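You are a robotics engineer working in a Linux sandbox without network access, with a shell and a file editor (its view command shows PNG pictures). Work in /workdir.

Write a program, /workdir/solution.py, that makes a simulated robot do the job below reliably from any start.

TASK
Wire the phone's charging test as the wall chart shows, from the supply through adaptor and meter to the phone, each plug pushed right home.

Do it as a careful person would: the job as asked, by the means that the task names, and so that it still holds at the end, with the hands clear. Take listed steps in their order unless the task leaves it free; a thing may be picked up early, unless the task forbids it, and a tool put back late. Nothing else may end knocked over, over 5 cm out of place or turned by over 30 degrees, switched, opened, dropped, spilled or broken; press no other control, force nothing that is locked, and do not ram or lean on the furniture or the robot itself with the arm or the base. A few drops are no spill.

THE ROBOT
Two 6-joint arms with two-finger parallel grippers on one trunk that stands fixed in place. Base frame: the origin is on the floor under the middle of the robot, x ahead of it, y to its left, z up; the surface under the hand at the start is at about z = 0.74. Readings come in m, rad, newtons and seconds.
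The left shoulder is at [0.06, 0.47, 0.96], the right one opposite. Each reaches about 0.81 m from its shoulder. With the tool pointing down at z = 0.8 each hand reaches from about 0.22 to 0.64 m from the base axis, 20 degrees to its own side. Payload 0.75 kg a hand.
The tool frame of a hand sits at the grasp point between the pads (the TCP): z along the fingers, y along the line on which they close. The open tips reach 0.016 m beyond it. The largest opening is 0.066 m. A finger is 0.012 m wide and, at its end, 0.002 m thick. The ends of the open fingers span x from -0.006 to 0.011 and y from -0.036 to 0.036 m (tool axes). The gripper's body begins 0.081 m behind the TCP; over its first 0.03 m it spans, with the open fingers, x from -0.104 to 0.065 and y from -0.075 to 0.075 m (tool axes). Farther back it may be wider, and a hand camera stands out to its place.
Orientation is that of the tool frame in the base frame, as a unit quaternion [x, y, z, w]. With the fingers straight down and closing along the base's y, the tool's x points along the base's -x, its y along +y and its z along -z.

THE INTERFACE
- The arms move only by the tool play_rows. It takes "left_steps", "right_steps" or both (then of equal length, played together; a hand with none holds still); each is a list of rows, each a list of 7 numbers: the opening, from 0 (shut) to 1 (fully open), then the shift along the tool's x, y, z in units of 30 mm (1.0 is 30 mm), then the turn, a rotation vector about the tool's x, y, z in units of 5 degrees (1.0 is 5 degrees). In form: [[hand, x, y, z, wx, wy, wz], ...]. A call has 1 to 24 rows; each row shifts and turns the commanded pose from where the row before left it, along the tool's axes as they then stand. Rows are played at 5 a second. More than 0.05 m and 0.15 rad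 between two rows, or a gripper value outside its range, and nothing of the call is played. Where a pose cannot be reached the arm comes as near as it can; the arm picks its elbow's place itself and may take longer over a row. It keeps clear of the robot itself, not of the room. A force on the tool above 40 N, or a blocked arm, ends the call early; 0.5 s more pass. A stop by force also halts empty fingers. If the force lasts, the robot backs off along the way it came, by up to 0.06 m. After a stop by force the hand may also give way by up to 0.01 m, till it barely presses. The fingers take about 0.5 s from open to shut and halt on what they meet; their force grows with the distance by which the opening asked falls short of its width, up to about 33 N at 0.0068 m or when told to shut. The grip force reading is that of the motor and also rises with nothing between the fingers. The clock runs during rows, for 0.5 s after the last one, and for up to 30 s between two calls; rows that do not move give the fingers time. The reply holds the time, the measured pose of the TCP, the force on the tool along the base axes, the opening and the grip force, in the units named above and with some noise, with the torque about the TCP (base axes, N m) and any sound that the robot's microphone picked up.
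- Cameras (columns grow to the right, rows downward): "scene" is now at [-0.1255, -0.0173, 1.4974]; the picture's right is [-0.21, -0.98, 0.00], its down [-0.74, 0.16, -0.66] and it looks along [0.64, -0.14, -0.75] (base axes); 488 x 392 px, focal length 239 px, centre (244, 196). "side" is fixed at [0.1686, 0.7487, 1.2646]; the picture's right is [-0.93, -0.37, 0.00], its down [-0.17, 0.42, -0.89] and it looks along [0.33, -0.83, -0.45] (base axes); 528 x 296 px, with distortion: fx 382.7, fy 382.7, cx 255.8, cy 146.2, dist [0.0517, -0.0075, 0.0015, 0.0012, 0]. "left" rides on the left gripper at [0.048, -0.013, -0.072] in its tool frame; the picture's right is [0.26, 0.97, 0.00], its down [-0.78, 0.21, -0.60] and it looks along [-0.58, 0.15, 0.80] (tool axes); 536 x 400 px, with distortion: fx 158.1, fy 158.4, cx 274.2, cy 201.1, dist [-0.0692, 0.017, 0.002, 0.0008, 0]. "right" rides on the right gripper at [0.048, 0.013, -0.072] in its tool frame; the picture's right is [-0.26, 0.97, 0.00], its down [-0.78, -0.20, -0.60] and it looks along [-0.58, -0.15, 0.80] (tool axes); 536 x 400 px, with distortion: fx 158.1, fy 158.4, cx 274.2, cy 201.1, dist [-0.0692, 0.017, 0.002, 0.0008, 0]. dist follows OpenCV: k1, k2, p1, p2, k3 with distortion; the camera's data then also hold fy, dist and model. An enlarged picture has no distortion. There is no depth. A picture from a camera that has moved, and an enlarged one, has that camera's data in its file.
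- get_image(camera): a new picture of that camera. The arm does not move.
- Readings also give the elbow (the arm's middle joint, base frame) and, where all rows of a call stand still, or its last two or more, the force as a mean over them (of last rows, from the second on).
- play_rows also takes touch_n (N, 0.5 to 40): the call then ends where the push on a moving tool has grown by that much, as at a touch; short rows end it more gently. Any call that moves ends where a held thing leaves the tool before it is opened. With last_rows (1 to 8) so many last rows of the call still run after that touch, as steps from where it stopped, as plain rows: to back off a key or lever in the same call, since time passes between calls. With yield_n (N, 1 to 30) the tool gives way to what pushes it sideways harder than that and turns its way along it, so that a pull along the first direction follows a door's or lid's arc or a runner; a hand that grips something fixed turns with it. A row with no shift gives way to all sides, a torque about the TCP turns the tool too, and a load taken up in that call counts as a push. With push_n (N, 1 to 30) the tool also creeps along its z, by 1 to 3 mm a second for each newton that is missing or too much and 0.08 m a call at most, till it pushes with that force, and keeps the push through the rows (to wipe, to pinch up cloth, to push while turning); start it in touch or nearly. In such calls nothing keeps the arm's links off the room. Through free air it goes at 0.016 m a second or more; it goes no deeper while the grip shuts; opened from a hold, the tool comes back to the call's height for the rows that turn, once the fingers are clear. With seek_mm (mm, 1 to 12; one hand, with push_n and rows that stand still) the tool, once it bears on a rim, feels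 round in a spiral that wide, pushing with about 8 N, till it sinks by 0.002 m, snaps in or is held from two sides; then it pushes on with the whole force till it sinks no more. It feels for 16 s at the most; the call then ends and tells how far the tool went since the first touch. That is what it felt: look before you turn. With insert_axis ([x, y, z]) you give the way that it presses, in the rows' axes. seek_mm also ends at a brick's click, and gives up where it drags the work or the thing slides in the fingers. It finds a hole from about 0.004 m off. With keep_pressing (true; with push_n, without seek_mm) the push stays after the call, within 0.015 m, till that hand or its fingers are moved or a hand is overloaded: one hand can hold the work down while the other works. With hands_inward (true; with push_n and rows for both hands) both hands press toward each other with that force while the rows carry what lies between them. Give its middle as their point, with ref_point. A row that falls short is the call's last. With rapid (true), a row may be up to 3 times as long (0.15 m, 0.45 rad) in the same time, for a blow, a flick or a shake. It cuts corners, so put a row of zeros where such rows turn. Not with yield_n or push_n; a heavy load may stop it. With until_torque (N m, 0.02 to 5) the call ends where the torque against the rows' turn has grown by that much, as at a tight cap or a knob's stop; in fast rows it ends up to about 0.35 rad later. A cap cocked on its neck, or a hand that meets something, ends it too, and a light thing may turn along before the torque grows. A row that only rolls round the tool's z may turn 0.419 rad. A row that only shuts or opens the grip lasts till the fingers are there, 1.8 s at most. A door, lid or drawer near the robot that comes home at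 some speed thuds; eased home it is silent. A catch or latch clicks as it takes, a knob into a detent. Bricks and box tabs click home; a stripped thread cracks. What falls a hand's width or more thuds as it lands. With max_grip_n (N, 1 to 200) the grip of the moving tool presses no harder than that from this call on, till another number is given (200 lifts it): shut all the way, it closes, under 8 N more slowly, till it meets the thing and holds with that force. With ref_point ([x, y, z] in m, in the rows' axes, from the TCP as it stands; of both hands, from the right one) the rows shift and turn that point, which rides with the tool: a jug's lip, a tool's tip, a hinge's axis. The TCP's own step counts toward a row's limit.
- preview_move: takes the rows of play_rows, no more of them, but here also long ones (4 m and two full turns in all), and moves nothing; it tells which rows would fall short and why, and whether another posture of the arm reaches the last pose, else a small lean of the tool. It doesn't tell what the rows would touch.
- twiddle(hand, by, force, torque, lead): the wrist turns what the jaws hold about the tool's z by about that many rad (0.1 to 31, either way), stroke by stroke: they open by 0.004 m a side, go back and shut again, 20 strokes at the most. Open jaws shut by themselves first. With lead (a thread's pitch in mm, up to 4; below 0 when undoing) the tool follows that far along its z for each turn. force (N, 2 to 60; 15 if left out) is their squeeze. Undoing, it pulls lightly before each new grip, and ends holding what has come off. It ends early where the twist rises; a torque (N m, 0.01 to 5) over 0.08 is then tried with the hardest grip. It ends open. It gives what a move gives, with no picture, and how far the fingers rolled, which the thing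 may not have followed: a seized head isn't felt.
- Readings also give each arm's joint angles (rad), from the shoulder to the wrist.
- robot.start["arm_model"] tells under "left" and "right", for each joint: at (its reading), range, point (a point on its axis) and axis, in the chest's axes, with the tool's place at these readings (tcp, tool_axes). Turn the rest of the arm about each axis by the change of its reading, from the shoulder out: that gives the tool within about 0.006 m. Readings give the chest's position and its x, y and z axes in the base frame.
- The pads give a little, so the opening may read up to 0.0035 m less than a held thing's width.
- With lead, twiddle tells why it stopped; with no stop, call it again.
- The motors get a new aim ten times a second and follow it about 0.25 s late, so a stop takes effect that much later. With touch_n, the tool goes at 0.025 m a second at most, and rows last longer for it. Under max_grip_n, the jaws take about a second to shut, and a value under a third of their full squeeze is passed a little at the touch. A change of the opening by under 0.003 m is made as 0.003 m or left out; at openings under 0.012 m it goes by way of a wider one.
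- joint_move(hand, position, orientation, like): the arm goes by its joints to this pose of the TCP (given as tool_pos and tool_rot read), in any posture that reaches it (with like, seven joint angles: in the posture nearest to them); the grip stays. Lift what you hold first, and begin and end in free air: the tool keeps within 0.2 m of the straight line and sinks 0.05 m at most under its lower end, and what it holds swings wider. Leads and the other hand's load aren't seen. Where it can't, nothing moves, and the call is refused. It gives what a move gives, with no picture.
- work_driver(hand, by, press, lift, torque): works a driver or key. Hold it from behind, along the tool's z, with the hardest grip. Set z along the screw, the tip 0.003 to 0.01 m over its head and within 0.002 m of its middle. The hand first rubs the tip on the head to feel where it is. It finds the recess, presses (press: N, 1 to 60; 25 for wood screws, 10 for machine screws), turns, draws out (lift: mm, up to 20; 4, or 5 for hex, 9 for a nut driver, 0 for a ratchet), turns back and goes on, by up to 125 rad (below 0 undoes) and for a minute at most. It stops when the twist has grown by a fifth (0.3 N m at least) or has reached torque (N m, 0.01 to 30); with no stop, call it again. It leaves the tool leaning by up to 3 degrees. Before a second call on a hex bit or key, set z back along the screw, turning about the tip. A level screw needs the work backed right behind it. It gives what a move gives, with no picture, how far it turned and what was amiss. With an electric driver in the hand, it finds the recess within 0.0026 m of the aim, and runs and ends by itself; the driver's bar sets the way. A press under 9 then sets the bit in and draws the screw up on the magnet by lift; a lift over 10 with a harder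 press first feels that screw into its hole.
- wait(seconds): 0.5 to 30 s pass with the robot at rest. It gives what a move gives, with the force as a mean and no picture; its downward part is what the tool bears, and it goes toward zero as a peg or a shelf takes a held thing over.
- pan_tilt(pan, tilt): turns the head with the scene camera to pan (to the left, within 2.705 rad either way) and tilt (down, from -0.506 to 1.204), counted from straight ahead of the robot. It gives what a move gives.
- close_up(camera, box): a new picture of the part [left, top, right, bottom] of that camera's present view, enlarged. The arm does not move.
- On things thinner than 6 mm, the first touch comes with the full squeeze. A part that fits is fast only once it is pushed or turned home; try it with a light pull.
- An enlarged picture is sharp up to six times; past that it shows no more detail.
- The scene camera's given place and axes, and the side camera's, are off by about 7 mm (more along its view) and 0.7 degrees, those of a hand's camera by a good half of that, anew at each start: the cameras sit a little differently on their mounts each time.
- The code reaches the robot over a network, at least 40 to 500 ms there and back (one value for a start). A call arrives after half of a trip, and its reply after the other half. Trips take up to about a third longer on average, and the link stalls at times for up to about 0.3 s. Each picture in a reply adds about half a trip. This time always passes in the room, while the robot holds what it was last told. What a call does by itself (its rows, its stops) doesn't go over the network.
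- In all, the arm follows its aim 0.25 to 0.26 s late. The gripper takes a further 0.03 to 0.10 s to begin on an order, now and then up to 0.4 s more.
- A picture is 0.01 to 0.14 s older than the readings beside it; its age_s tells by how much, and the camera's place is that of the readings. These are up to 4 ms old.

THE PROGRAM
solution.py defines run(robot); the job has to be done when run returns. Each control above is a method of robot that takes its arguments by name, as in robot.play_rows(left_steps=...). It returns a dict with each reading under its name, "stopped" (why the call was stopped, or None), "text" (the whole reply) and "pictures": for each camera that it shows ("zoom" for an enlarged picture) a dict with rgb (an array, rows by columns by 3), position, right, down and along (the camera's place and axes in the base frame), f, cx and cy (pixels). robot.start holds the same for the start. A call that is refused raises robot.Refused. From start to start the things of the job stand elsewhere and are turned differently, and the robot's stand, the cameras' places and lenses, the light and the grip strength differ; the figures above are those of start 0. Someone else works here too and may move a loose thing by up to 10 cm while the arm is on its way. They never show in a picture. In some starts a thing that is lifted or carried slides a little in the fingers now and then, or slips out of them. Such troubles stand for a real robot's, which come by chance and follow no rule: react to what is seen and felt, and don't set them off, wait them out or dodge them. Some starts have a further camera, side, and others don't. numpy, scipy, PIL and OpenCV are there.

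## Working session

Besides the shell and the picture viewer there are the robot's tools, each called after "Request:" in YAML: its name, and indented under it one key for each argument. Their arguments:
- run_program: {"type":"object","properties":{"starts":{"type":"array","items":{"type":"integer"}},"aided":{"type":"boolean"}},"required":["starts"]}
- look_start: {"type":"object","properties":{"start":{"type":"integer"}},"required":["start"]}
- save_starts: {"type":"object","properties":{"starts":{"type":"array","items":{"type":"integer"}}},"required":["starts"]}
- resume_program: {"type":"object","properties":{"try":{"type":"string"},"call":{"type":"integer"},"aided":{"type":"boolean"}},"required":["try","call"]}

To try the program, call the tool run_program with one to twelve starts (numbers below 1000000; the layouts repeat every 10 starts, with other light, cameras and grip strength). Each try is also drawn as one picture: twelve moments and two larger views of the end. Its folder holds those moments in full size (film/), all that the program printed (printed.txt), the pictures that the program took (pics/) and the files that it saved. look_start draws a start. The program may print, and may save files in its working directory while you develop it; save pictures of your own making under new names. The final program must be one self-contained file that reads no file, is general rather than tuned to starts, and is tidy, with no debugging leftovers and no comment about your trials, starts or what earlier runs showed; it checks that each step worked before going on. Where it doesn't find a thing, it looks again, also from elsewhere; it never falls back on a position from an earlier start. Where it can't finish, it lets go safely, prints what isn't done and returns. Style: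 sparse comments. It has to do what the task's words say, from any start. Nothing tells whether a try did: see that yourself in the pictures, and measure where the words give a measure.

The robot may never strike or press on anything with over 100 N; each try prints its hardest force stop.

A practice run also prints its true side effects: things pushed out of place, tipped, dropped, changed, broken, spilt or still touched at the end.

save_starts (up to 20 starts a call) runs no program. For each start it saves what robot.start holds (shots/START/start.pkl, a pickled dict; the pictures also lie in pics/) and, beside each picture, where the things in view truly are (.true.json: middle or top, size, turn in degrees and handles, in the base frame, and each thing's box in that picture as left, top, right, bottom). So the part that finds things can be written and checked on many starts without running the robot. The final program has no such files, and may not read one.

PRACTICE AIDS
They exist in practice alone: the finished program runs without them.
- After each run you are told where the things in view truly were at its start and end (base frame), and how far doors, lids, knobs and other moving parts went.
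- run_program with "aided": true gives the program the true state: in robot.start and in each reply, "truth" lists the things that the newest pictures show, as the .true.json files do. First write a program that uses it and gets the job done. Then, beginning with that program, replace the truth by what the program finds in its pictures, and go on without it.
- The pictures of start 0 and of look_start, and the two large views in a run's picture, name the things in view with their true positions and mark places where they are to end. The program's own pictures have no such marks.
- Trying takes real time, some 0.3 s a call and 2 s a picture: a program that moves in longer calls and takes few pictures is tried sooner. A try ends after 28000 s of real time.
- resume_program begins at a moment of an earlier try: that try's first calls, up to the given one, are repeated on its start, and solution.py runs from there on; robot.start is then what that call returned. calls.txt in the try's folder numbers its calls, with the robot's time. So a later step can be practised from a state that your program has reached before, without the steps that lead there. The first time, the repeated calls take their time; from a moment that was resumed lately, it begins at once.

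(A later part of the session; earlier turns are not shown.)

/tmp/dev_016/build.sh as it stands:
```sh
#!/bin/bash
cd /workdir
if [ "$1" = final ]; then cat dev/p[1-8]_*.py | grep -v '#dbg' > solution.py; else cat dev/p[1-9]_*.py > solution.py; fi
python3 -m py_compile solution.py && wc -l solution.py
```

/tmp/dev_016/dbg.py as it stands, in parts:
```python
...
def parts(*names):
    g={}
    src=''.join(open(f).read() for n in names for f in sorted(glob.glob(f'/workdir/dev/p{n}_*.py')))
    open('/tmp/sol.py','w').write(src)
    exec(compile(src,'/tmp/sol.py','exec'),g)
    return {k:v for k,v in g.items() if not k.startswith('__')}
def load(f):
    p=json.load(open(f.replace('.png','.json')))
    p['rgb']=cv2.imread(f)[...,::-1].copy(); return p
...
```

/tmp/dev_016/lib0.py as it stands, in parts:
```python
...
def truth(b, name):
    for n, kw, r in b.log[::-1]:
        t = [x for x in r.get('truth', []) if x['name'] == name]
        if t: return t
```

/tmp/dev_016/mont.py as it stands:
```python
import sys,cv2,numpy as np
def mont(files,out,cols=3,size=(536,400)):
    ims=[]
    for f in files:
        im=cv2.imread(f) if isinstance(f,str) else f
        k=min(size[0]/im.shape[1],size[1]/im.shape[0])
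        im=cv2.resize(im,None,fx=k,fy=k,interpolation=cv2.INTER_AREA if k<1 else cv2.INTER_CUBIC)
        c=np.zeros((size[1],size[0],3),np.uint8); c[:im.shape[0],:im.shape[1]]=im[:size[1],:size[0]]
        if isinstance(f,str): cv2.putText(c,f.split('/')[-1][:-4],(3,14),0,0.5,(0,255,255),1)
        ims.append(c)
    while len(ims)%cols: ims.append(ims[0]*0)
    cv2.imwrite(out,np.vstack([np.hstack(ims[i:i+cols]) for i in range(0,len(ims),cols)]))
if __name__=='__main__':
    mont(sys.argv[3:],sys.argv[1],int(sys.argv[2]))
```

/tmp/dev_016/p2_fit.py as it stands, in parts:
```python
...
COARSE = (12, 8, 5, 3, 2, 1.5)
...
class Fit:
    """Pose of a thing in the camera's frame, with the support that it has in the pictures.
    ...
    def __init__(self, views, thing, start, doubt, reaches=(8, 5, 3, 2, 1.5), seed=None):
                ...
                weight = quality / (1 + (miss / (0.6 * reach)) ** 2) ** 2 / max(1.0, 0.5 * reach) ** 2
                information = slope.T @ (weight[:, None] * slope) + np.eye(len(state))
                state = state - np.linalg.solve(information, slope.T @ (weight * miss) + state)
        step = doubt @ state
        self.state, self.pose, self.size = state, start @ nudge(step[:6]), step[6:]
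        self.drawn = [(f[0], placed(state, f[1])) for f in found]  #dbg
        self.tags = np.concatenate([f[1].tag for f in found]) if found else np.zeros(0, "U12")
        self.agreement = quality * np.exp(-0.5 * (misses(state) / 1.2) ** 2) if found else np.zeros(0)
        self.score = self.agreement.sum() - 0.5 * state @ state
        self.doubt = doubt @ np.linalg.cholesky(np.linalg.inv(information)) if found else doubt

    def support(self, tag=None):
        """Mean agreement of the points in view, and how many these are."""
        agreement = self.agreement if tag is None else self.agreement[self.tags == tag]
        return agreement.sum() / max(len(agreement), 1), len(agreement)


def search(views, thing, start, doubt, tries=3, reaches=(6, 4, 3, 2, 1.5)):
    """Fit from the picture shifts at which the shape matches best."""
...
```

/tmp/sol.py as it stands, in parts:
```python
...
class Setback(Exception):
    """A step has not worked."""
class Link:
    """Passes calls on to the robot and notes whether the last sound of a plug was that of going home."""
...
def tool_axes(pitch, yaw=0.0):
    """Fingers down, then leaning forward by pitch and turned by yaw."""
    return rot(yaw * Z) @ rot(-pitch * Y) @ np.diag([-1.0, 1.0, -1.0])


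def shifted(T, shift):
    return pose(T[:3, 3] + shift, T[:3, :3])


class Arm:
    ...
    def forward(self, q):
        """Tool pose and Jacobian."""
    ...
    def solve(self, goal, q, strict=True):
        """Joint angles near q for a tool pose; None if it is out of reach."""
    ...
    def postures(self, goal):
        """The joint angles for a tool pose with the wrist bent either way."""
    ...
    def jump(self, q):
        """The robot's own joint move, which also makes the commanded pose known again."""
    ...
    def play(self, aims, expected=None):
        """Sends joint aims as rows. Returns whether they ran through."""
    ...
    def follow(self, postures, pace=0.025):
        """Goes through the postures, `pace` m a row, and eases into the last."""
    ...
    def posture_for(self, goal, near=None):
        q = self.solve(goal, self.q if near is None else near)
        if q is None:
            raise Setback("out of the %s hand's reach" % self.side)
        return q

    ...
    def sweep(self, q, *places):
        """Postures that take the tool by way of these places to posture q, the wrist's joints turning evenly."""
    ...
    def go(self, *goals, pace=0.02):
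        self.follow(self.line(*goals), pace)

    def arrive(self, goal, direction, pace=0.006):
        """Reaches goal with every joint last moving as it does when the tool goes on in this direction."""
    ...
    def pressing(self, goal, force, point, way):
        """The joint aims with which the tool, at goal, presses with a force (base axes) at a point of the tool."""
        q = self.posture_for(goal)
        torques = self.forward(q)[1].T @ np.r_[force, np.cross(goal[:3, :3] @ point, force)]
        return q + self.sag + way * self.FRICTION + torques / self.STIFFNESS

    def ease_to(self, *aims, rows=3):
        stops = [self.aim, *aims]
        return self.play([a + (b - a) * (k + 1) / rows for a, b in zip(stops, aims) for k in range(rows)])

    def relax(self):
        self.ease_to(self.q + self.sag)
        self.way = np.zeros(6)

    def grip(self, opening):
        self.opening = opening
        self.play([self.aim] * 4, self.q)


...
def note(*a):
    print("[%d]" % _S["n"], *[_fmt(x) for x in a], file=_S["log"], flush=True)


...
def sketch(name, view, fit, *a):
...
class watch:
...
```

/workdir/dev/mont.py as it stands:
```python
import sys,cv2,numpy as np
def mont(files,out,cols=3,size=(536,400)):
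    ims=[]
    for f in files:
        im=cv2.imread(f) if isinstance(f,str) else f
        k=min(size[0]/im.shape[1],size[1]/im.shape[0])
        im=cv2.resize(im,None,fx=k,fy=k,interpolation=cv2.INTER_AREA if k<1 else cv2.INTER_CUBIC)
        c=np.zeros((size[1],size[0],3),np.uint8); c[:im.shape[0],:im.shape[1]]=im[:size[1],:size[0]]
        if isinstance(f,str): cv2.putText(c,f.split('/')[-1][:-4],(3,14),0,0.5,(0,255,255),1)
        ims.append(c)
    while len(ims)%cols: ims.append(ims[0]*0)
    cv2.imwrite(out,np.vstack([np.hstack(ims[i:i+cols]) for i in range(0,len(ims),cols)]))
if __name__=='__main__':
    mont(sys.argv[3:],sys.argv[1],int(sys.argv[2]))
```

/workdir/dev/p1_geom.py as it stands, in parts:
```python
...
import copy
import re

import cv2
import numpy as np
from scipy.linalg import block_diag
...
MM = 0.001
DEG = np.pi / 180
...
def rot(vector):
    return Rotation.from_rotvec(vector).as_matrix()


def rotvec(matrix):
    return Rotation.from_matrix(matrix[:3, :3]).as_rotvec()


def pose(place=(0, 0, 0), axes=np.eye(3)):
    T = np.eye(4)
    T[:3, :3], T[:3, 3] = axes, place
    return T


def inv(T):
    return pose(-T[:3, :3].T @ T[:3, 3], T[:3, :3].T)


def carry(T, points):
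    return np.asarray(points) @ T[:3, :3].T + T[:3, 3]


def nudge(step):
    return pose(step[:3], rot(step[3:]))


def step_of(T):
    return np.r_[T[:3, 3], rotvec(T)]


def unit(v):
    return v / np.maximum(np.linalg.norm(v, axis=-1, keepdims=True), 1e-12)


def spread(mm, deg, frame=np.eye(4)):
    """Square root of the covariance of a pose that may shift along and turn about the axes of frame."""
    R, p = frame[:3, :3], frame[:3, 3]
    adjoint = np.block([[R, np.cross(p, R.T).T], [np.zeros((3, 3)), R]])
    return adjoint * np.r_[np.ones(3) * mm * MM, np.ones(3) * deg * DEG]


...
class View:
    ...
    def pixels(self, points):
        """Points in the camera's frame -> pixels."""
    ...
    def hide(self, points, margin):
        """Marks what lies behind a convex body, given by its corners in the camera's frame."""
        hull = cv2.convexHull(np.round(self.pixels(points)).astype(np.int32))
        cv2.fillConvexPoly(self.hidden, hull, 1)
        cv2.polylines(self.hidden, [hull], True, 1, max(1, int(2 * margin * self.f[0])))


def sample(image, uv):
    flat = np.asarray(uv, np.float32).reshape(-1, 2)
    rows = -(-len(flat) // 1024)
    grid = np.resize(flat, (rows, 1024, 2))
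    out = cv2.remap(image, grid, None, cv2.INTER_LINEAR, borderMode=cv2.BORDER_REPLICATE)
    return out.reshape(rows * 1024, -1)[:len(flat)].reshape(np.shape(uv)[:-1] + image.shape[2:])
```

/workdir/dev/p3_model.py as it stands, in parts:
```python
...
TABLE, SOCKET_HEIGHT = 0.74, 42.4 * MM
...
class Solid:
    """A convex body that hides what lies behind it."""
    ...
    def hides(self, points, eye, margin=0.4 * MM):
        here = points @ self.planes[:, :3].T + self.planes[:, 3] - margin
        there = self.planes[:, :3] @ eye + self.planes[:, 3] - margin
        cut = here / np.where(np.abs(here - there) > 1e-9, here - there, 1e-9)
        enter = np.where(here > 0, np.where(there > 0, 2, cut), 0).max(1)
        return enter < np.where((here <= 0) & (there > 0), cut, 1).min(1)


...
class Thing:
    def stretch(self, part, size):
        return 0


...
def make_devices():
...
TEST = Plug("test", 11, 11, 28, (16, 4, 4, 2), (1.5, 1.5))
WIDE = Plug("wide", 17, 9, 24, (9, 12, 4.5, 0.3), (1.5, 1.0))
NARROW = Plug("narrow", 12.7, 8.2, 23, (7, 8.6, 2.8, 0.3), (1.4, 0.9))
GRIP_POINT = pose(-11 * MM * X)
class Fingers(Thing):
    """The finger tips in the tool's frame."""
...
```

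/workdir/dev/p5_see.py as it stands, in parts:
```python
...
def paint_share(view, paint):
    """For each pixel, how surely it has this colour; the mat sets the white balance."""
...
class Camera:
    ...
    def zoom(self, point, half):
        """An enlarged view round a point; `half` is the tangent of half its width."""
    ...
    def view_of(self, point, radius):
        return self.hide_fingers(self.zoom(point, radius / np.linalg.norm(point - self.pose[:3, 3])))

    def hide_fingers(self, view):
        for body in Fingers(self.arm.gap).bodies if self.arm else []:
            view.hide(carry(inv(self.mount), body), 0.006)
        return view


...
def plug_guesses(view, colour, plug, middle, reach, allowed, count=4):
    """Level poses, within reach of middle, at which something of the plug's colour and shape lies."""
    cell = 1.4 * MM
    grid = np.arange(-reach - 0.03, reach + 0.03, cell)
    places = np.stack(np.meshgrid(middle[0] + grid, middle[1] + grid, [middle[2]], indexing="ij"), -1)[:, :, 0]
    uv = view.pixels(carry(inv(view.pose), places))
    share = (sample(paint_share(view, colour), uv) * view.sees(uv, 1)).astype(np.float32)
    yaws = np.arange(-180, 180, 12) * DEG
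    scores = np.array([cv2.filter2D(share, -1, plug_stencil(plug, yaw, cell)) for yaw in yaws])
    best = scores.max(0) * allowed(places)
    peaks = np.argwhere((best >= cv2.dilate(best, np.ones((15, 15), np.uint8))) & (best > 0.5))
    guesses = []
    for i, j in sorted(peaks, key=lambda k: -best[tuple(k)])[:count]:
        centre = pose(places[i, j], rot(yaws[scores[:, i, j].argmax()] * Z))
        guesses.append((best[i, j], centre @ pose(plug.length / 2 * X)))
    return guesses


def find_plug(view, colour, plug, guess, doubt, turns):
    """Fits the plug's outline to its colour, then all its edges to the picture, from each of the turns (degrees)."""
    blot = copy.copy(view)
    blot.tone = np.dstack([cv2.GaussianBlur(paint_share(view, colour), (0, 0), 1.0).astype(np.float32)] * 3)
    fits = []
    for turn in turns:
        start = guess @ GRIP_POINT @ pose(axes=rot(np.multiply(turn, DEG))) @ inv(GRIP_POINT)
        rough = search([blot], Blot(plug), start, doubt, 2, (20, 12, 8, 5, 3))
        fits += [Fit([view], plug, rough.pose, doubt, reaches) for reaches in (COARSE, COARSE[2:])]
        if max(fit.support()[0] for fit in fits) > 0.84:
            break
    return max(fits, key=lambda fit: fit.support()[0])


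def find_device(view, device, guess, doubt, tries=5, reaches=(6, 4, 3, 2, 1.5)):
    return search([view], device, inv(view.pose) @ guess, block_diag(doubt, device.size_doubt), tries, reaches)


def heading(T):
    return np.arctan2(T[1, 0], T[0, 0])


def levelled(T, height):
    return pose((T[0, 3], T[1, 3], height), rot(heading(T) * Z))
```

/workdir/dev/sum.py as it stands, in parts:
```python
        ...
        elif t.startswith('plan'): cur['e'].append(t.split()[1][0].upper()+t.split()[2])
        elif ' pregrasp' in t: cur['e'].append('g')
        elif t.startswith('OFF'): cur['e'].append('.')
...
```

View /tmp/m.png

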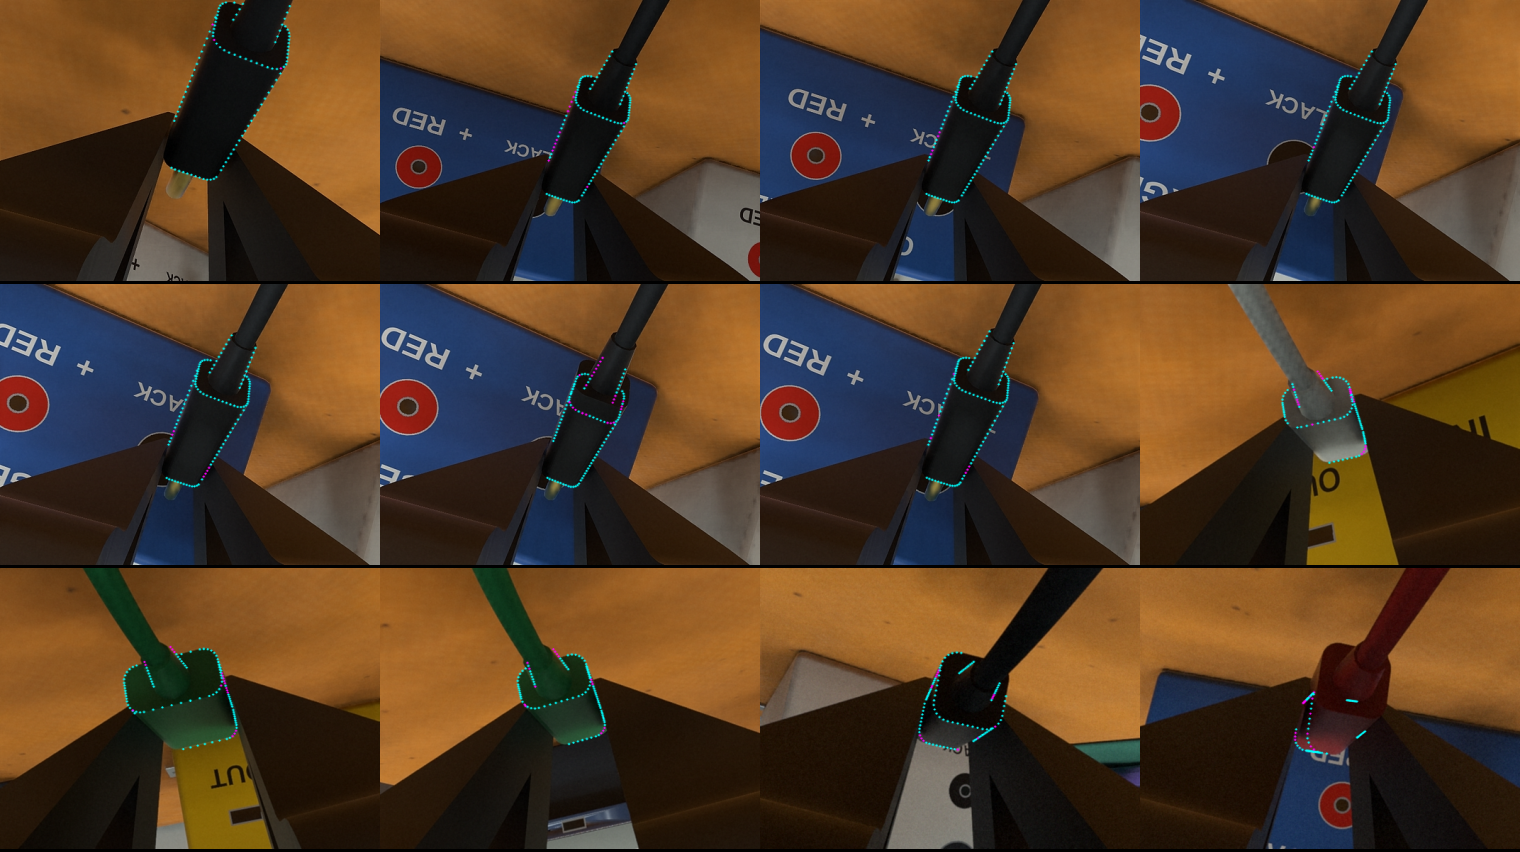

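```bash
cd /workdir; python3 - <<'E'
p='dev/p2_fit.py'; s=open(p).read()
s=s.replace('''        self.score = self.agreement.sum() - 0.5 * state @ state
''','''        self.score, self.merit = self.agreement.sum() - 0.5 * state @ state, np.sum(self.agreement - 0.4)
''')
open(p,'w').write(s)
p='dev/p5_see.py'; s=open(p).read()
s=s.replace('''        if max(fit.support()[0] for fit in fits) > 0.84:
            break
    return max(fits, key=lambda fit: fit.support()[0])
''','''        best = max(fits, key=lambda fit: fit.merit)
        if best.support()[0] > 0.84:
            break
    return best
''')
open(p,'w').write(s)
E
cat > dev/p6_hand.py <<'E'


# ---------------------------------------------------------------- a hand with its camera

PAD = MM * np.array([3.7, 0, 15.5])
ROLLS = ((0, 0, 0), (22, 0, 0), (-22, 0, 0), (45, 0, 0))
SLIPS = ((0, 0, 0), (0, 20, 0), (0, -20, 0), (25, 0, 0), (-25, 0, 0))


def hold(pitch, flip=0.0):
    """Where a plug lies in the tool's frame when it is taken with the fingers at this pitch."""
    axes = tool_axes(pitch, flip)
    return inv(GRIP_POINT @ pose(-axes @ PAD, axes))


class Hand(Arm):
    """Poses here are as the joints read them, which is up to some centimetres and degrees off the truth.
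    So every aim is taken from the hand's own camera."""

    def __init__(self, robot, side):
        super().__init__(robot, side)
        self.camera = Camera(robot, side, self)
        self.off_place, self.off_axes = np.zeros(3), np.eye(3)
        self.step = self.plug = self.held = self.place = None

    def reading(self, tool):
        """What the joints are expected to read when the tool truly has this pose."""
        return pose(tool[:3, 3] + self.off_place, self.off_axes @ tool[:3, :3])

    def stand_over(self, x, y, pitch=0.0):
        self.jump(self.posture_for(pose((x, y, 0.94), tool_axes(pitch)), (0.8, 0.4, 1.4, 0, 1.3, 0.8)))

    def calibrate(self):
        """Finds how the camera sits on the hand from where it sees the finger tips."""
        camera = self.camera
        for x, y in ((0.33, 0.16), (0.30, 0.22), (0.34, 0.10), (0.28, 0.14)):
            self.stand_over(x, self.sign * y)
            self.grip(0.04)
            view = camera.zoom(carry(self.pose, PAD), 0.45)
            fit = search([view], Fingers(self.gap), inv(camera.mount), spread(4, 0.4, camera.mount), 8, COARSE)
            sketch("fingers", view, fit, fit.state)  #dbg
            if fit.support()[0] > 0.5:
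                camera.mount = inv(fit.pose)
                break
        self.jump(self.rest)

    # ---- picking up and putting down

    def sight(self, view, guess, depth):
        """The fit of a loose plug whose distance from the camera may be off by depth."""
        along_view = np.r_[depth * unit(carry(inv(guess), view.pose[:3, 3])), 0, 0, 0]
        doubt = np.c_[spread(3, (7, 6, 8), GRIP_POINT), along_view]
        return find_plug(view, self.step.colour, self.plug, inv(view.pose) @ guess, doubt, ROLLS)

    def to_grasp(self, view, fit, expected):
        """The pose by which to take a sighted plug. A rolled test plug is left to the fingers to set straight."""
        sketch("sight", view, fit, fit and ((view.pose @ fit.pose)[:3, 3] - expected[:3, 3]) / MM, fit and rotvec(inv(expected) @ view.pose @ fit.pose) / DEG)  #dbg
        if fit is None or fit.support()[0] < 0.6:
            raise Setback("the plug is not where it was")
        seen = view.pose @ fit.pose
        if seen[:3, 0] @ expected[:3, 0] < np.cos(30 * DEG) or abs(seen[2, 3] - expected[2, 3]) > 0.03:
            raise Setback("the plug has moved")
        _, aside, up = seen[:3, :3].T @ self.off_axes[:, 2]
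        roll, most = np.arctan2(aside, up), (6 if self.plug is TEST else 25) * DEG
        return seen @ pose(axes=rot((np.clip(roll, -most, most) - roll) * X))

    def grasp(self, step, place, held, posture):
        """Takes the plug that the head camera has seen at place."""
        camera, plug = self.camera, step.plug
        self.step, self.plug, self.opening = step, plug, plug.width + 0.016
        lying = self.reading(place @ inv(held)) @ held
        hover = self.posture_for(shifted(lying @ pose(-0.012 * X) @ inv(held), 0.06 * Z), posture)
        self.jump(np.r_[self.rest[:3], hover[3:]])
        self.follow(self.sweep(hover, self.forward(hover)[0][:3, 3] + (-0.04, 0, 0.14)), 0.035)

        view = camera.hide_fingers(camera.zoom(lying[:3, 3], 0.6))
        guesses = plug_guesses(view, step.colour, plug, lying[:3, 3], 0.035, lambda places: True, 2)
        fits = [self.sight(view, guess, 10 * MM) for _, guess in guesses if guess[:3, 0] @ lying[:3, 0] > 0.7]
        if all(fit.support()[0] < 0.75 for fit in fits):
            fits.append(self.sight(view, lying, 10 * MM))
        lying = self.to_grasp(view, max(fits, key=lambda fit: fit.merit), lying)
        self.go(lying @ pose((-0.004, 0, 0.032)) @ inv(held))
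        for _ in range(4):
            self.arrive(lying @ pose(0.015 * Z) @ inv(held), -Z, 0.015)
            view = camera.hide_fingers(camera.zoom(carry(lying, -0.015 * X), 0.42))
            lying = self.to_grasp(view, self.sight(view, lying, 4 * MM), lying)
            off = step_of(inv(lying) @ self.pose @ held)
            note("PREGRASP", off[:3] / MM, off[3:] / DEG)  #dbg
            if np.abs(off[:2]).max() < 3 * MM and np.abs(off[3:]).max() < 5 * DEG:
                break
        self.go(lying @ pose(-0.5 * MM * Z) @ inv(held), pace=0.006)
        self.grip(0)
        note("gap", self.gap / MM, self.force)  #dbg
        if not -2.8 * MM < self.gap - plug.width < 1.6 * MM:
            raise Setback("the fingers have not closed on the plug")
        self.held, self.off_place = held, self.pose[:3, 3] - (place @ inv(held))[:3, 3]

    def lift(self):
        self.go(shifted(self.pose, (-0.005, 0, 0.03)), pace=0.01)

    def lay(self, place, posture):
        goal = self.reading(place @ inv(self.held))
        self.follow(self.sweep(self.posture_for(shifted(goal, 0.03 * Z), posture)), 0.015)
        self.go(shifted(goal, 2 * MM * Z), pace=0.006)

    def let_go(self):
        """Opens, draws back along the fingers and leaves the scene."""
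        self.held = None
        for height in (0.13, 0.06, 0.2):
            try:
                self.grip(max(self.opening, self.gap + 0.012))
                if self.pose[2, 3] < TABLE + 0.12:
                    self.follow([self.solve(self.pose @ pose((-0.005, 0, -0.03)), self.q, strict=False)], 0.02)
                above = np.minimum(self.pose[:3, 3] + (-0.04, 0, height), (1, 1, 1.1))
                return self.follow(self.sweep(np.r_[self.rest[:3], self.q[3:]], above), 0.035)
            except Setback as setback:
                print(setback)

    def see_held(self, view=None):
        """Finds how the plug lies in the fingers; it may have slid or turned."""
        plug, mount, fresh = self.plug, self.camera.mount, view is None
        view = view or self.camera.zoom(carry(self.pose, PAD), 0.45)
        if self.gap < plug.width - 3 * MM:
            self.held = None
            raise Setback("the plug has slipped out")
        fingers = [Solid(body) for body in Fingers(self.gap).bodies[:2]]
        plug.screen = lambda points: np.any([body.hides(carry(mount, points), mount[:3, 3]) for body in fingers], 0)
        start, fits = inv(mount) @ self.held, []
        if not fresh:
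            doubt = spread((0.7, 0.2, 0.4), (0.5, 2, 0.5), GRIP_POINT)
            fits = [Fit([view], plug, start, doubt, reaches) for reaches in ((1.5, 1.2, 1.2), (6, 4, 2, 1.2))]
        if all(fit.support()[0] < 0.74 for fit in fits):
            fits.append(search([view], plug, start, spread((3, 0.5, 2), (1.5, 7, 2), GRIP_POINT), 5, COARSE))
        fit = max(fits, key=lambda fit: fit.score)
        if fit.support()[0] < 0.74:
            other = find_plug(view, self.step.colour, plug, start, spread((5, 1, 3), (6, 9, 2), GRIP_POINT), SLIPS)
            fit = other if other.merit > fit.merit + 4 else fit
        plug.screen = None
        change = step_of(inv(self.held) @ mount @ fit.pose)  #dbg
        sketch("held", view, fit, change[:3] / MM, change[3:] / DEG)  #dbg
        if fit.support()[0] < 0.6:
            raise Setback("the plug does not lie well in the fingers")
        self.held = mount @ fit.pose

    # ---- plugging in

    @property
    def socket(self):
        return self.place @ self.step.mouth

    def tool_for(self, depth, aside=(0, 0), socket=None):
        """The tool's pose with the pin's tip so deep in the socket."""
        socket = self.socket if socket is None else socket
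        return socket @ pose((depth - self.plug.pin, *aside)) @ inv(self.held)

    def look(self, mm=1.2, deg=0.3):
        """Finds plug and device in one picture. Gives the shift and turn of the pin's tip from the socket's mouth."""
        camera, plug, device, far = self.camera, self.plug, self.step.device, mm > 4
        view = camera.zoom(carry(self.socket, 0.01 * Z), 0.75) if far else camera.zoom(carry(self.pose, PAD + 0.01 * X), 0.55)
        self.see_held(view)
        camera.hide_fingers(view)
        for part in (plug.body, plug.sleeve, plug.cord, plug.metal):
            view.hide(carry(inv(camera.mount) @ self.held, part.corners), 0.004)
        fit = find_device(view, device, self.place, spread(mm, deg, self.step.mouth), 8 if far else 3, COARSE if far else COARSE[1:])
        change = step_of(inv(self.socket) @ view.pose @ fit.pose @ self.step.mouth)  #dbg
        sketch("device", view, fit, change[:3] / MM, change[3:] / DEG, fit.support(self.step.label), fit.size / MM)  #dbg
        if fit.support()[0] < 0.3:
            raise Setback("the %s is not seen from the hand" % device.name)
        self.place = view.pose @ fit.pose
        off = step_of(inv(self.socket) @ self.pose @ self.held @ pose(plug.pin * X))
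        note("OFF", off[:3] / MM, off[3:] / DEG, self.force)  #dbg
        return off

    def bring(self, posture):
        """Carries the plug to a place before the socket."""
        truly = self.place = self.step.device.pose
        tool = self.tool_for(-0.04, (0, 0.07))
        self.place = self.reading(tool) @ inv(tool) @ truly
        self.follow(self.sweep(self.posture_for(self.reading(tool), posture), self.pose[:3, 3] + (-0.008, 0, 0.045)), 0.02)
        self.look(12, 3)
        self.go(self.tool_for(-0.035))
        self.arrive(self.tool_for(-0.018), self.socket[:3, 0])
        self.look(3, 1.5)
        tool = truly @ inv(self.place) @ self.pose
        self.off_place, self.off_axes = self.pose[:3, 3] - tool[:3, 3], self.pose[:3, :3] @ tool[:3, :3].T

    def tap(self, socket, depth, newtons):
        """Draws back, then goes straight to this depth and presses. Gives the way that each joint was going."""
        goal = self.tool_for(depth, socket=socket)
        start, end = self.posture_for(self.tool_for(min(depth, 0) - 6 * MM, socket=socket)), self.posture_for(goal)
        way = np.sign(end - start)
        back, ahead = self.sag - way * self.FRICTION, self.sag + way * self.FRICTION
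        run_up = way * np.maximum(0.4 * np.abs(end - start), self.FRICTION)
        aims = [(self.aim + start + back) / 2, start + back, start - run_up + back, start - run_up + back,
                start - run_up / 2 + ahead, start + ahead]
        aims += [start + (end - start) * share + ahead for share in (0.25, 0.5, 0.7, 0.85, 0.95, 1)]
        if newtons:
            aims += [self.pressing(goal, newtons * share * socket[:3, 0], self.held[:3, 3], way) for share in (0.3, 0.7, 1)]
        if not self.play(aims, None if newtons else end):
            raise Setback("the %s hand met something" % self.side)
        return way

    def push_home(self, off):
        """Pushes along the pin, harder step by step, until the plug snaps in."""
        axis, pin = self.socket[:3, 0], self.plug.pin
        way = np.sign(np.linalg.solve(self.forward(self.q)[1], np.r_[axis, 0, 0, 0]))
        self.robot.snapped = False
        for newtons in (8, 11, 14, 17, 20, 23, 26, 29):
            through = self.ease_to(self.pressing(self.tool_for(min(off[0] + 3 * MM, pin + MM)), newtons * axis, self.held[:3, 3], way))
            note("PUSH", newtons)  #dbg
            off = self.look()
            astray = np.abs(off[1:3]).max() > 2.5 * MM or (newtons >= 11 and off[0] < 1.3 * MM)
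            if self.robot.snapped or astray or not through or abs(self.force @ axis) > 36:
                break
        self.relax()
        return off[0] > pin - 3 * MM if self.robot.snapped else off[0] > pin - 0.5 * MM and newtons > 20 and not astray

    def plug_in(self, can_finish):
        """The pin's tip sticks where it lands and the joints scatter by more than the socket's play,
        so the plug is tapped against the socket, with an aim that averages the misses, until it enters."""
        aimed, touching = self.socket, False
        for count in range(1, 25):
            if not can_finish():
                raise Setback("the plug has shifted too far in the fingers")
            depth = 2 * MM if touching else -3.5 * MM
            commanded = self.tool_for(depth, socket=aimed)
            self.tap(aimed, depth, 5 * touching)
            note("TAP", touching)  #dbg
            off = self.look(1.2, 0.3 if touching else 0.5)
            miss = step_of(inv(aimed) @ commanded @ inv(self.pose) @ self.socket)
            if touching:
                entered = off[0] > 1.8 * MM and np.abs(off[1:3]).max() < 2 * MM
                if (entered or np.all(np.abs(off[1:3] - (0, 0.2 * MM)) < self.plug.play)) and self.push_home(off):
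                    return
                sight = unit(carry(inv(self.socket), self.camera.pose[:3, 3]))
                landed = off[:3] - sight * np.clip(off[0] - 0.3 * MM, -MM, 2.5 * MM) / sight[0]
                miss[:3] = max(-landed[0], 0) - 0.1 * MM, *(miss[1:3] + off[1:3] - landed[1:])
            aimed = aimed @ nudge(miss * max(1 / count, 0.4))
            touching = touching or (count > 1 and np.abs(off[1:3]).max() < 2.5 * MM)
        raise Setback("the plug does not go in")

    def press_in(self):
        """Pushes home a plug that was taken where it sat in its socket."""
        self.place = self.pose @ self.held @ pose(2 * MM * X) @ inv(self.step.mouth)
        return self.push_home(self.look(4, 1.5))
E
cat > dev/p7_job.py <<'E'


# ---------------------------------------------------------------- the job

WIRING = [("black", TEST, "supply", "-"), ("black", TEST, "adaptor", "-"),
          ("red", TEST, "supply", "+"), ("red", TEST, "adaptor", "+"),
          ("white", WIDE, "adaptor", "OUT"), ("white", NARROW, "meter", "IN"),
          ("green", WIDE, "meter", "OUT"), ("green", NARROW, "phone", "IN")]
TRIES = 8
DECK_FRONT, DECK_TOP = 0.18, 0.83
HAND = np.array([(x, y, z) for x in np.linspace(-0.104, 0.065, 12) for y in np.linspace(-0.075, 0.075, 9)
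                 for z in (-0.081, -0.111)] + [(0.05, y, z) for y in (-0.04, 0.04) for z in (-0.06, -0.15, -0.2)])
Plan = namedtuple("Plan", "cost hand lying held first target last")


class Step:
    """One plug and the socket that it belongs in."""

    def __init__(self, colour, plug, device, label):
        self.colour, self.plug, self.device, self.label = colour, plug, device, label
        self.mouth, self.done, self.tries = pose(device.sockets[label]), False, 0

    @property
    def socket(self):
        return self.device.pose @ self.mouth

    def __str__(self):
        return "%s %s plug into %s %s" % (self.colour, self.plug.kind, self.device.name, self.label)


class Job:
    def __init__(self, robot):
        self.robot = robot
        self.hands = [Hand(robot, "left"), Hand(robot, "right")]
        self.scene = Camera(robot, "scene")
        self.devices = {device.name: device for device in make_devices()}
        self.steps = [Step(colour, plug, self.devices[name], label) for colour, plug, name, label in WIRING]

    # ---- getting ready

    def get_ready(self):
        for pan, tilt in ((0.0, 0.8), (0.12, 0.9), (-0.12, 0.7), (0.0, 0.95)):
            try:
                for hand in self.hands:
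                    hand.jump(hand.rest)
                self.survey(pan, tilt)
                for hand in self.hands:
                    hand.calibrate()
                return True
            except Setback as setback:
                note("SETBACK", setback)  #dbg
                print(setback)
        return False

    def survey(self, pan, tilt):
        """Finds the devices with the head camera, and levels that camera by the adaptor."""
        self.robot.pan_tilt(pan=pan, tilt=tilt)
        wide = View(self.robot.get_image(camera="scene")["pictures"]["scene"])
        self.scene.mount = wide.pose
        grid = plane(np.arange(0.3, 0.8, 0.004), np.arange(-0.6, 0.6, 0.004), TABLE + 0.05)
        blue = cv2.blur(sample(paint_share(wide, "blue"), wide.pixels(carry(inv(wide.pose), grid))), (38, 30))
        row = pose(grid[blue >= 0.97 * blue.max()].mean(0) - (0.035, 0, 0.05))
        doubt = spread((20, 12, 0), (0, 0, 4))
        for name, aside in (("adaptor", 0), ("meter", -0.194), ("supply", 0.19), ("phone", -0.358)):
            device, guess = self.devices[name], row @ pose(aside * Y)
            view = self.scene.zoom(carry(guess, (0.04, 0, 0.05)), 0.19)
            loose = np.hstack([doubt, spread((4, 4, 6), 0.5, inv(guess) @ view.pose) * (name == "adaptor")])
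            fit = find_device(view, device, guess, loose, 8, (10, 8, 6, 4, 3, 2, 1.5))
            sketch(name, view, fit, (view.pose @ fit.pose)[:3, 3], guess[:3, 3], fit.size)  #dbg
            if fit.support()[0] < 0.35:
                raise Setback("the %s is not found" % name)
            device.pose = levelled(view.pose @ fit.pose, TABLE)
            if name == "adaptor":
                self.scene.mount = device.pose @ inv(fit.pose)
                row, doubt = device.pose, spread((6, 8, 1), (0.2, 0.2, 1))
        device.resize(fit.size)

    # ---- finding plugs

    def on_open_table(self, places, eye):
        """Leaves out the deck, the devices and the plugs that are in."""
        free = places[..., 0] > DECK_FRONT + 0.03
        for device in self.devices.values():
            local = carry(inv(device.pose), places)
            free &= (local[..., 0] < (0.005 if device.name == "phone" else -0.004)) | (np.abs(local[..., 1]) > device.high[1] + 0.05)
            free &= local[..., 0] < 0.06
        raised = places + (eye - places) * (TABLE + SOCKET_HEIGHT - places[..., 2:]) / (eye[2] - places[..., 2:])
        for step in self.steps:
            local = carry(inv(step.socket), raised)
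            free &= (local[..., 0] < -0.045) | (np.abs(local[..., 1]) > 0.012) | (not step.done)
        return free

    def spot(self, step, camera):
        """The poses of the loose plugs that suit this step."""
        kinds = [TEST] if step.plug is TEST else [WIDE, NARROW]
        middle = np.array([0.36, step.socket[1, 3], TABLE + step.plug.height / 2])

        def guesses(view, near, reach, count):
            return plug_guesses(view, step.colour, kinds[-1], near, reach, lambda places: self.on_open_table(places, view.pose[:3, 3]), count)

        found = []
        for _, near in guesses(camera.view_of(middle, 0.33), middle, 0.36, 2 + (step.tries > 1) * 2):
            view = camera.view_of(near[:3, 3], 0.12)
            for score, guess in guesses(view, near[:3, 3], 0.02, 1):
                doubt = spread((3, 3, 4 if camera.arm else 1), (3, 3, 8), GRIP_POINT)
                fit, kind = max(((Fit([view], kind, inv(view.pose) @ guess, doubt, COARSE[2:]), kind) for kind in kinds),
                                key=lambda pair: pair[0].support()[0])
                sketch("spot", view, fit, round(score, 2), kind.kind, (view.pose @ fit.pose)[:3, 3], heading(view.pose @ fit.pose) / DEG)  #dbg
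                if kind is step.plug and fit.support()[0] > 0.5 and score > 0.7:
                    found.append(levelled(view.pose @ fit.pose, middle[2]))
        return found

    def find(self, step):
        """Looks with the head, then with a hand from above."""
        found = self.spot(step, self.scene)
        y = self.lead_middle(step)[1]
        for x, aside in ((0.36, 0.0), (0.36, 0.1), (0.36, -0.1)):
            if not found:
                hand = self.hands[int(y + aside < 0)]
                try:
                    hand.stand_over(x, y + aside, -15 * DEG)
                    found = self.spot(step, hand.camera)
                finally:
                    hand.jump(hand.rest)
        if not found:
            raise Setback("the plug is not found")
        return found

    def seated(self, step):
        """The pose of the plug that the head sees in this step's socket, or None."""
        view = self.scene.zoom(carry(step.socket, 0.01 * Z), 0.16)
        device = find_device(view, step.device, step.device.pose, spread(1.5, 0.2, step.mouth), 2)
        socket = device.pose @ step.mouth
        fit = find_plug(view, step.colour, step.plug, socket, spread((4, 0.5, 0.3), (1, 1, 1), GRIP_POINT), ROLLS[:1])
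        middle = view.pixels(carry(fit.pose, np.outer(np.linspace(-0.9, -0.1, 9) * step.plug.length, X)))
        painted = sample(paint_share(view, step.colour), middle).mean()
        sketch("seated", view, fit, painted, (inv(socket) @ fit.pose)[:3, 3] / MM, device.support())  #dbg
        return step.device.pose @ inv(device.pose) @ fit.pose if fit.support()[0] > 0.45 and painted > 0.5 else None

    def is_home(self, step):
        seated = self.seated(step)
        return seated is not None and (inv(step.socket) @ seated)[0, 3] > -3 * MM

    def lead_middle(self, step):
        return np.mean([carry(other.socket, -0.085 * X) for other in self.steps if other.colour == step.colour], 0)

    def free_places(self, step):
        """Bare places on the mat, before the lead's two sockets, at which to lay its plug."""
        middle = self.lead_middle(step)
        view, span = self.bare, np.arange(-40, 41) * 2.5 * MM
        grid = plane(middle[0] + span, middle[1] + span, TABLE + step.plug.height / 2)
        bare = cv2.blur(sample(paint_share(view, "mat"), view.pixels(carry(inv(view.pose), grid - 0.015 * X))), (17, 25))
        worth = bare - np.hypot(span[:, None] / 0.07, span / 0.13) ** 2
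        peaks = np.argwhere(worth >= cv2.dilate(worth, np.ones((5, 5), np.uint8)))
        places = [grid[i, j] for i, j in sorted(peaks, key=lambda k: -worth[tuple(k)])[:2]] + [grid[40, 40]]
        return [pose(place, step.socket[:3, :3]) for place in places]

    # ---- planning

    def clearance(self, tool, gap=0.03):
        """How far the hand is from the deck, the devices and the plugs that are in."""
        points = carry(tool, np.vstack([HAND] + Fingers(gap).bodies))
        boxes = [(device.pose, device.low, device.high) for device in self.devices.values()]
        boxes += [(step.socket, (-0.035, -0.006, -0.003), (0, 0.006, 0.003)) for step in self.steps if step.done]
        gaps = [np.maximum(points[:, 0] - DECK_FRONT, points[:, 2] - DECK_TOP).min()]
        for frame, low, high in boxes:
            local = carry(inv(frame), points)
            gaps.append(np.maximum(low - local, local - high).max(1).min())
        return min(gaps)

    @staticmethod
    def strain(arm, q):
        """Grows near the stretched arm, the straight wrist and the joints' limits."""
        margin = np.minimum(q - arm.limits[:, 0], arm.limits[:, 1] - q)[[1, 3, 4, 5]]
        return 4 * max(0, 1.1 - q[2]) ** 2 + 20 * max(0, 0.4 - abs(q[4])) ** 2 + 5 * np.sum(np.maximum(0, 0.6 - margin) ** 2)

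    def onward(self, hand, first, tool):
        """Cost and posture for each way of going on from posture first to this pose of the tool."""
        ways = []
        for last in hand.postures(hand.reading(tool)):
            a, b, c = (hand.forward(q)[0] for q in (first, (first + last) / 2, last))
            detour = np.linalg.norm([rotvec(inv(a) @ b), rotvec(inv(b) @ c), rotvec(inv(a) @ c)], axis=1) @ (1, 1, -1)
            if first[4] * last[4] > 0 and abs(last[4]) > 0.12 and detour < 0.8:
                ways.append((self.strain(hand, last) + 0.15 * abs(first[3] - last[3]) + 0.03 * abs(last[3]), last))
        return ways

    def plans(self, found, targets, holds, margin=0.0):
        """All ways of taking one of the plugs to one of the targets and by a margin farther."""
        plans = []
        for (cost, held), lying, target, hand in product(holds, found, targets, self.hands):
            grasp = lying @ inv(held)
            if self.clearance(grasp) > 5 * MM and self.clearance(target @ inv(held), 0.02) > 3 * MM:
                for first in hand.postures(hand.reading(grasp)):
                    start = cost + 0.5 * self.strain(hand, first) + np.linalg.norm(lying[:3, 3] - target[:3, 3])
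                    plans += [Plan(start + more, hand, lying, held, first, target, last) for more, last
                              in self.onward(hand, first, target @ pose(margin * X) @ inv(held)) if abs(first[4]) > 0.12]
        return sorted(plans, key=lambda plan: plan.cost)

    # ---- doing it

    def lay_out(self, step, found):
        """Takes an awkwardly lying plug any way that is possible and lays it straight."""
        holds = [(abs(pitch - 25) / 80 + 0.3 * flip, hold(pitch * DEG, flip * np.pi))
                 for pitch in (40, 25, 10, -5, -20) for flip in (0, 1)]
        plans = self.plans(found, self.free_places(step)[:1], holds) or self.plans(found, self.free_places(step)[1:], holds)
        if not plans:
            raise Setback("there is no way to take the plug")
        plan = plans[0]
        note("plan", plan.hand.side, "relay", plan.cost, plan.held[:3, 0], plan.first, plan.last, plan.target[:3, 3])  #dbg
        try:
            plan.hand.grasp(step, plan.lying, plan.held, plan.first)
            plan.hand.lift()
            plan.hand.lay(plan.target, plan.last)
        finally:
            plan.hand.let_go()

    def put_back(self, hand, step):
        """Lays a plug that has not gone in down on the mat."""
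        hand.go(hand.pose @ hand.held @ pose(-(step.plug.pin + 0.01) * X) @ inv(hand.held), pace=0.004)
        for place in self.free_places(step):
            for _, posture in self.onward(hand, hand.q, place @ inv(hand.held)):
                if self.clearance(place @ inv(hand.held)) > 5 * MM:
                    return hand.lay(place, posture)

    def connect(self, step):
        self.bare = self.scene.view_of(self.lead_middle(step), 0.2)
        seated = self.seated(step) if step.tries > 1 else None
        found = self.find(step) if seated is None else [seated]
        best = (40, 35, 45)[(step.tries - 1) % 3]
        holds = [(abs(pitch - best) / 40, hold(pitch * DEG)) for pitch in (40, 45, 35, 50, 30, 25)]
        plans = self.plans(found, [step.socket], holds, 0.012)
        if not plans:
            return self.lay_out(step, found)
        plan, hand = plans[0], plans[0].hand
        note("plan", hand.side, np.arcsin(plan.held[2, 0]) / DEG, plan.cost, plan.first, plan.last)  #dbg

        def can_finish():
            return self.clearance(step.socket @ inv(hand.held), hand.gap) > 0 and hand.held[2, 0] > np.sin(10 * DEG)

        try:
            hand.grasp(step, plan.lying, plan.held, plan.first)
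            if seated is None:
                hand.lift()
                hand.see_held()
                hand.bring(plan.last)
                hand.plug_in(can_finish)
            else:
                hand.see_held()
                if not hand.press_in():
                    hand.plug_in(can_finish)
        except Setback:
            if hand.held is not None:
                self.put_back(hand, step)
            raise
        finally:
            hand.let_go()
        step.done = self.is_home(step)

    def wire(self):
        """Works through the chart, then looks over all plugs and sees to any that has come loose."""
        for _ in range(3):
            for step in self.steps:
                while not step.done and step.tries < TRIES:
                    step.tries += 1
                    note("=====", step.colour, step.plug.kind, step.device.name, step.label)  #dbg
                    try:
                        self.connect(step)
                    except Setback as setback:
                        note("SETBACK", setback)  #dbg
                        print("%s: %s" % (step, setback))
            note("===== check")  #dbg
            loose = [step for step in self.steps if step.done and not self.is_home(step)]
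            for step in loose:
                step.done = False
            if not loose:
                break


def run(robot):
    robot = watch(robot)  #dbg
    job = Job(Link(robot))
    if job.get_ready():
        job.wire()
    left = [str(step) for step in job.steps if not step.done]
    print("Not done: " + "; ".join(left) if left else "All eight plugs are home.")
E
python3 - <<'E'
p='/workdir/dev/p1_geom.py'; s=open(p).read()
s=s.replace('import re\n','import re\nfrom collections import namedtuple\nfrom itertools import product\n')
s=s.replace('''def spread(''','''def plane(xs, ys, z):
    return np.stack(np.meshgrid(xs, ys, [z], indexing="ij"), -1)[:, :, 0]


def spread(''')
open(p,'w').write(s)
p='/workdir/dev/p5_see.py'; s=open(p).read()
s=s.replace('''np.stack(np.meshgrid(middle[0] + grid, middle[1] + grid, [middle[2]], indexing="ij"), -1)[:, :, 0]''','plane(middle[0] + grid, middle[1] + grid, middle[2])')
open(p,'w').write(s)
p='/workdir/dev/p3_model.py'; s=open(p).read()
s=s.replace('''    def stretch(self, part, size):
        x, y =''','''    def resize(self, size):
        self.width, self.length, self.stand = np.array([self.width, self.length, self.stand]) + size
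        self.size_doubt = np.diag([0.4, 1, 0.4]) * MM

    def stretch(self, part, size):
        x, y =''')
open(p,'w').write(s)
p='/workdir/dev/sum.py'; s=open(p).read()
s=s.replace("elif ' pregrasp' in t:","elif ' seated' in t: cur['e'].append('s%s/%s'%(t.split()[2][1:5],re.search(r'\\[(\\S+)',t).group(1)))\n        elif t.startswith('PREGRASP'):")
open(p,'w').write(s)
E
dev/build.sh
```

```text
1448 solution.py
```

```bash
cd /workdir; cat > /tmp/a.py <<'E'
import sys; sys.path.insert(0,'/workdir/dev')
from dbg import *
globals().update(parts(1,2,3,4,5,6,7,9))
st=pickle.load(open('/workdir/shots/13/start.pkl','rb'))
class R: start=st
job=Job(R)
for n,y in (('adaptor',.09),('meter',-.105),('supply',.28),('phone',-.269)): job.devices[n].pose=pose((.506,y,TABLE))
step=job.steps[0]
found=[pose((.318,.237,.745),rot(31*DEG*Z)),pose((.359,.167,.745),rot(31*DEG*Z))]
holds = [(abs(pitch - 40) / 40, hold(pitch * DEG)) for pitch in (40, 45, 35, 50, 30, 25)]
t=time.time()
for p in job.plans(found,[step.socket],holds,0.012)[:3]: print(p.cost,p.hand.side,p.lying[:3,3],np.arcsin(p.held[2,0])/DEG,p.first,p.last)
print(time.time()-t)
job.bare=job.scene.wide
fp=job.free_places(step); print([p[:3,3] for p in fp])
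holds = [(abs(pitch - 25) / 80 + 0.3 * flip, hold(pitch * DEG, flip * np.pi)) for pitch in (40, 25, 10, -5, -20) for flip in (0, 1)]
for yaw in (31,90,150,-90):
  for x in (0.24,0.32,0.48):
    t=time.time(); ps=job.plans([pose((x,.237,.745),rot(yaw*DEG*Z))],fp[:1],holds)
    print(yaw,x,round(time.time()-t,1),*[(round(p.cost,2),p.hand.side,p.held[:3,0].round(1),p.first.round(1),p.last.round(1)) for p in ps[:1]])
E
python3 /tmp/a.py
```

```text
0.5483156906549767 left [0.36 0.17 0.74] 40.00000000000001 [ 1.14  0.69  1.81  2.25 -0.96 -0.81] [ 0.49  0.47  2.1   1.39 -0.31 -0.99]
0.5573944392925323 left [0.36 0.17 0.74] 45.00000000000001 [ 1.17  0.73  1.8   2.19 -1.03 -0.74] [ 0.51  0.48  2.14  1.07 -0.4  -0.66]
0.5586258976261477 left [0.36 0.17 0.74] 40.00000000000001 [ 1.14  0.69  1.81 -0.89  0.96  2.33] [ 0.49  0.47  2.1  -1.75  0.31  2.15]
0.20594167709350586
[array([0.42, 0.22, 0.75]), array([0.42, 0.22, 0.75])]
31 0.24 0.1 (np.float64(0.89), 'left', array([ 1. , -0. , -0.2]), array([ 0.8,  0.3,  2.3,  0.3,  0.5, -2.1]), array([ 0.6,  0.7,  1.6,  0.1,  1. , -2.6]))
31 0.32 0.1 (np.float64(0.31), 'left', array([-1. ,  0. ,  0.2]), array([ 0.9,  0.4,  2.2, -0.3,  0.6,  1.7]), array([ 0.7,  0.5,  1.9, -0.2,  0.6,  0.8]))
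31 0.48 0.0 (np.float64(0.41), 'left', array([-0.8,  0. ,  0.6]), array([ 0.8,  0.7,  1.8,  2.1, -0.8, -1. ]), array([ 0.9,  0.5,  2.2,  1.4, -0.5, -0.7]))
90 0.24 0.0
90 0.32 0.2 (np.float64(0.31), 'left', array([-1. ,  0. ,  0.2]), array([ 0.8,  0.5,  2. , -0.2,  0.8,  2.5]), array([ 0.7,  0.5,  1.9, -0.2,  0.6,  0.8]))
90 0.48 0.0
150 0.24 0.1 (np.float64(0.88), 'left', array([ 1. , -0. ,  0.1]), array([0.9, 0.4, 2.2, 0.1, 0.6, 0.3]), array([ 0.6,  0.6,  1.9, -0.1,  0.7, -2.4]))
150 0.32 0.3 (np.float64(0.8), 'left', array([ 1. , -0. ,  0.1]), array([0.7, 0.5, 2. , 0. , 0.8, 0.2]), array([ 0.6,  0.6,  1.9, -0.1,  0.7, -2.4]))
150 0.48 0.0
-90 0.24 0.0
-90 0.32 0.2 (np.float64(0.37), 'left', array([-1. ,  0. ,  0.2]), array([ 0.6,  0.4,  2.2,  0.3,  0.5, -1.2]), array([ 0.7,  0.5,  1.9, -0.2,  0.6,  0.8]))
-90 0.48 0.0
```

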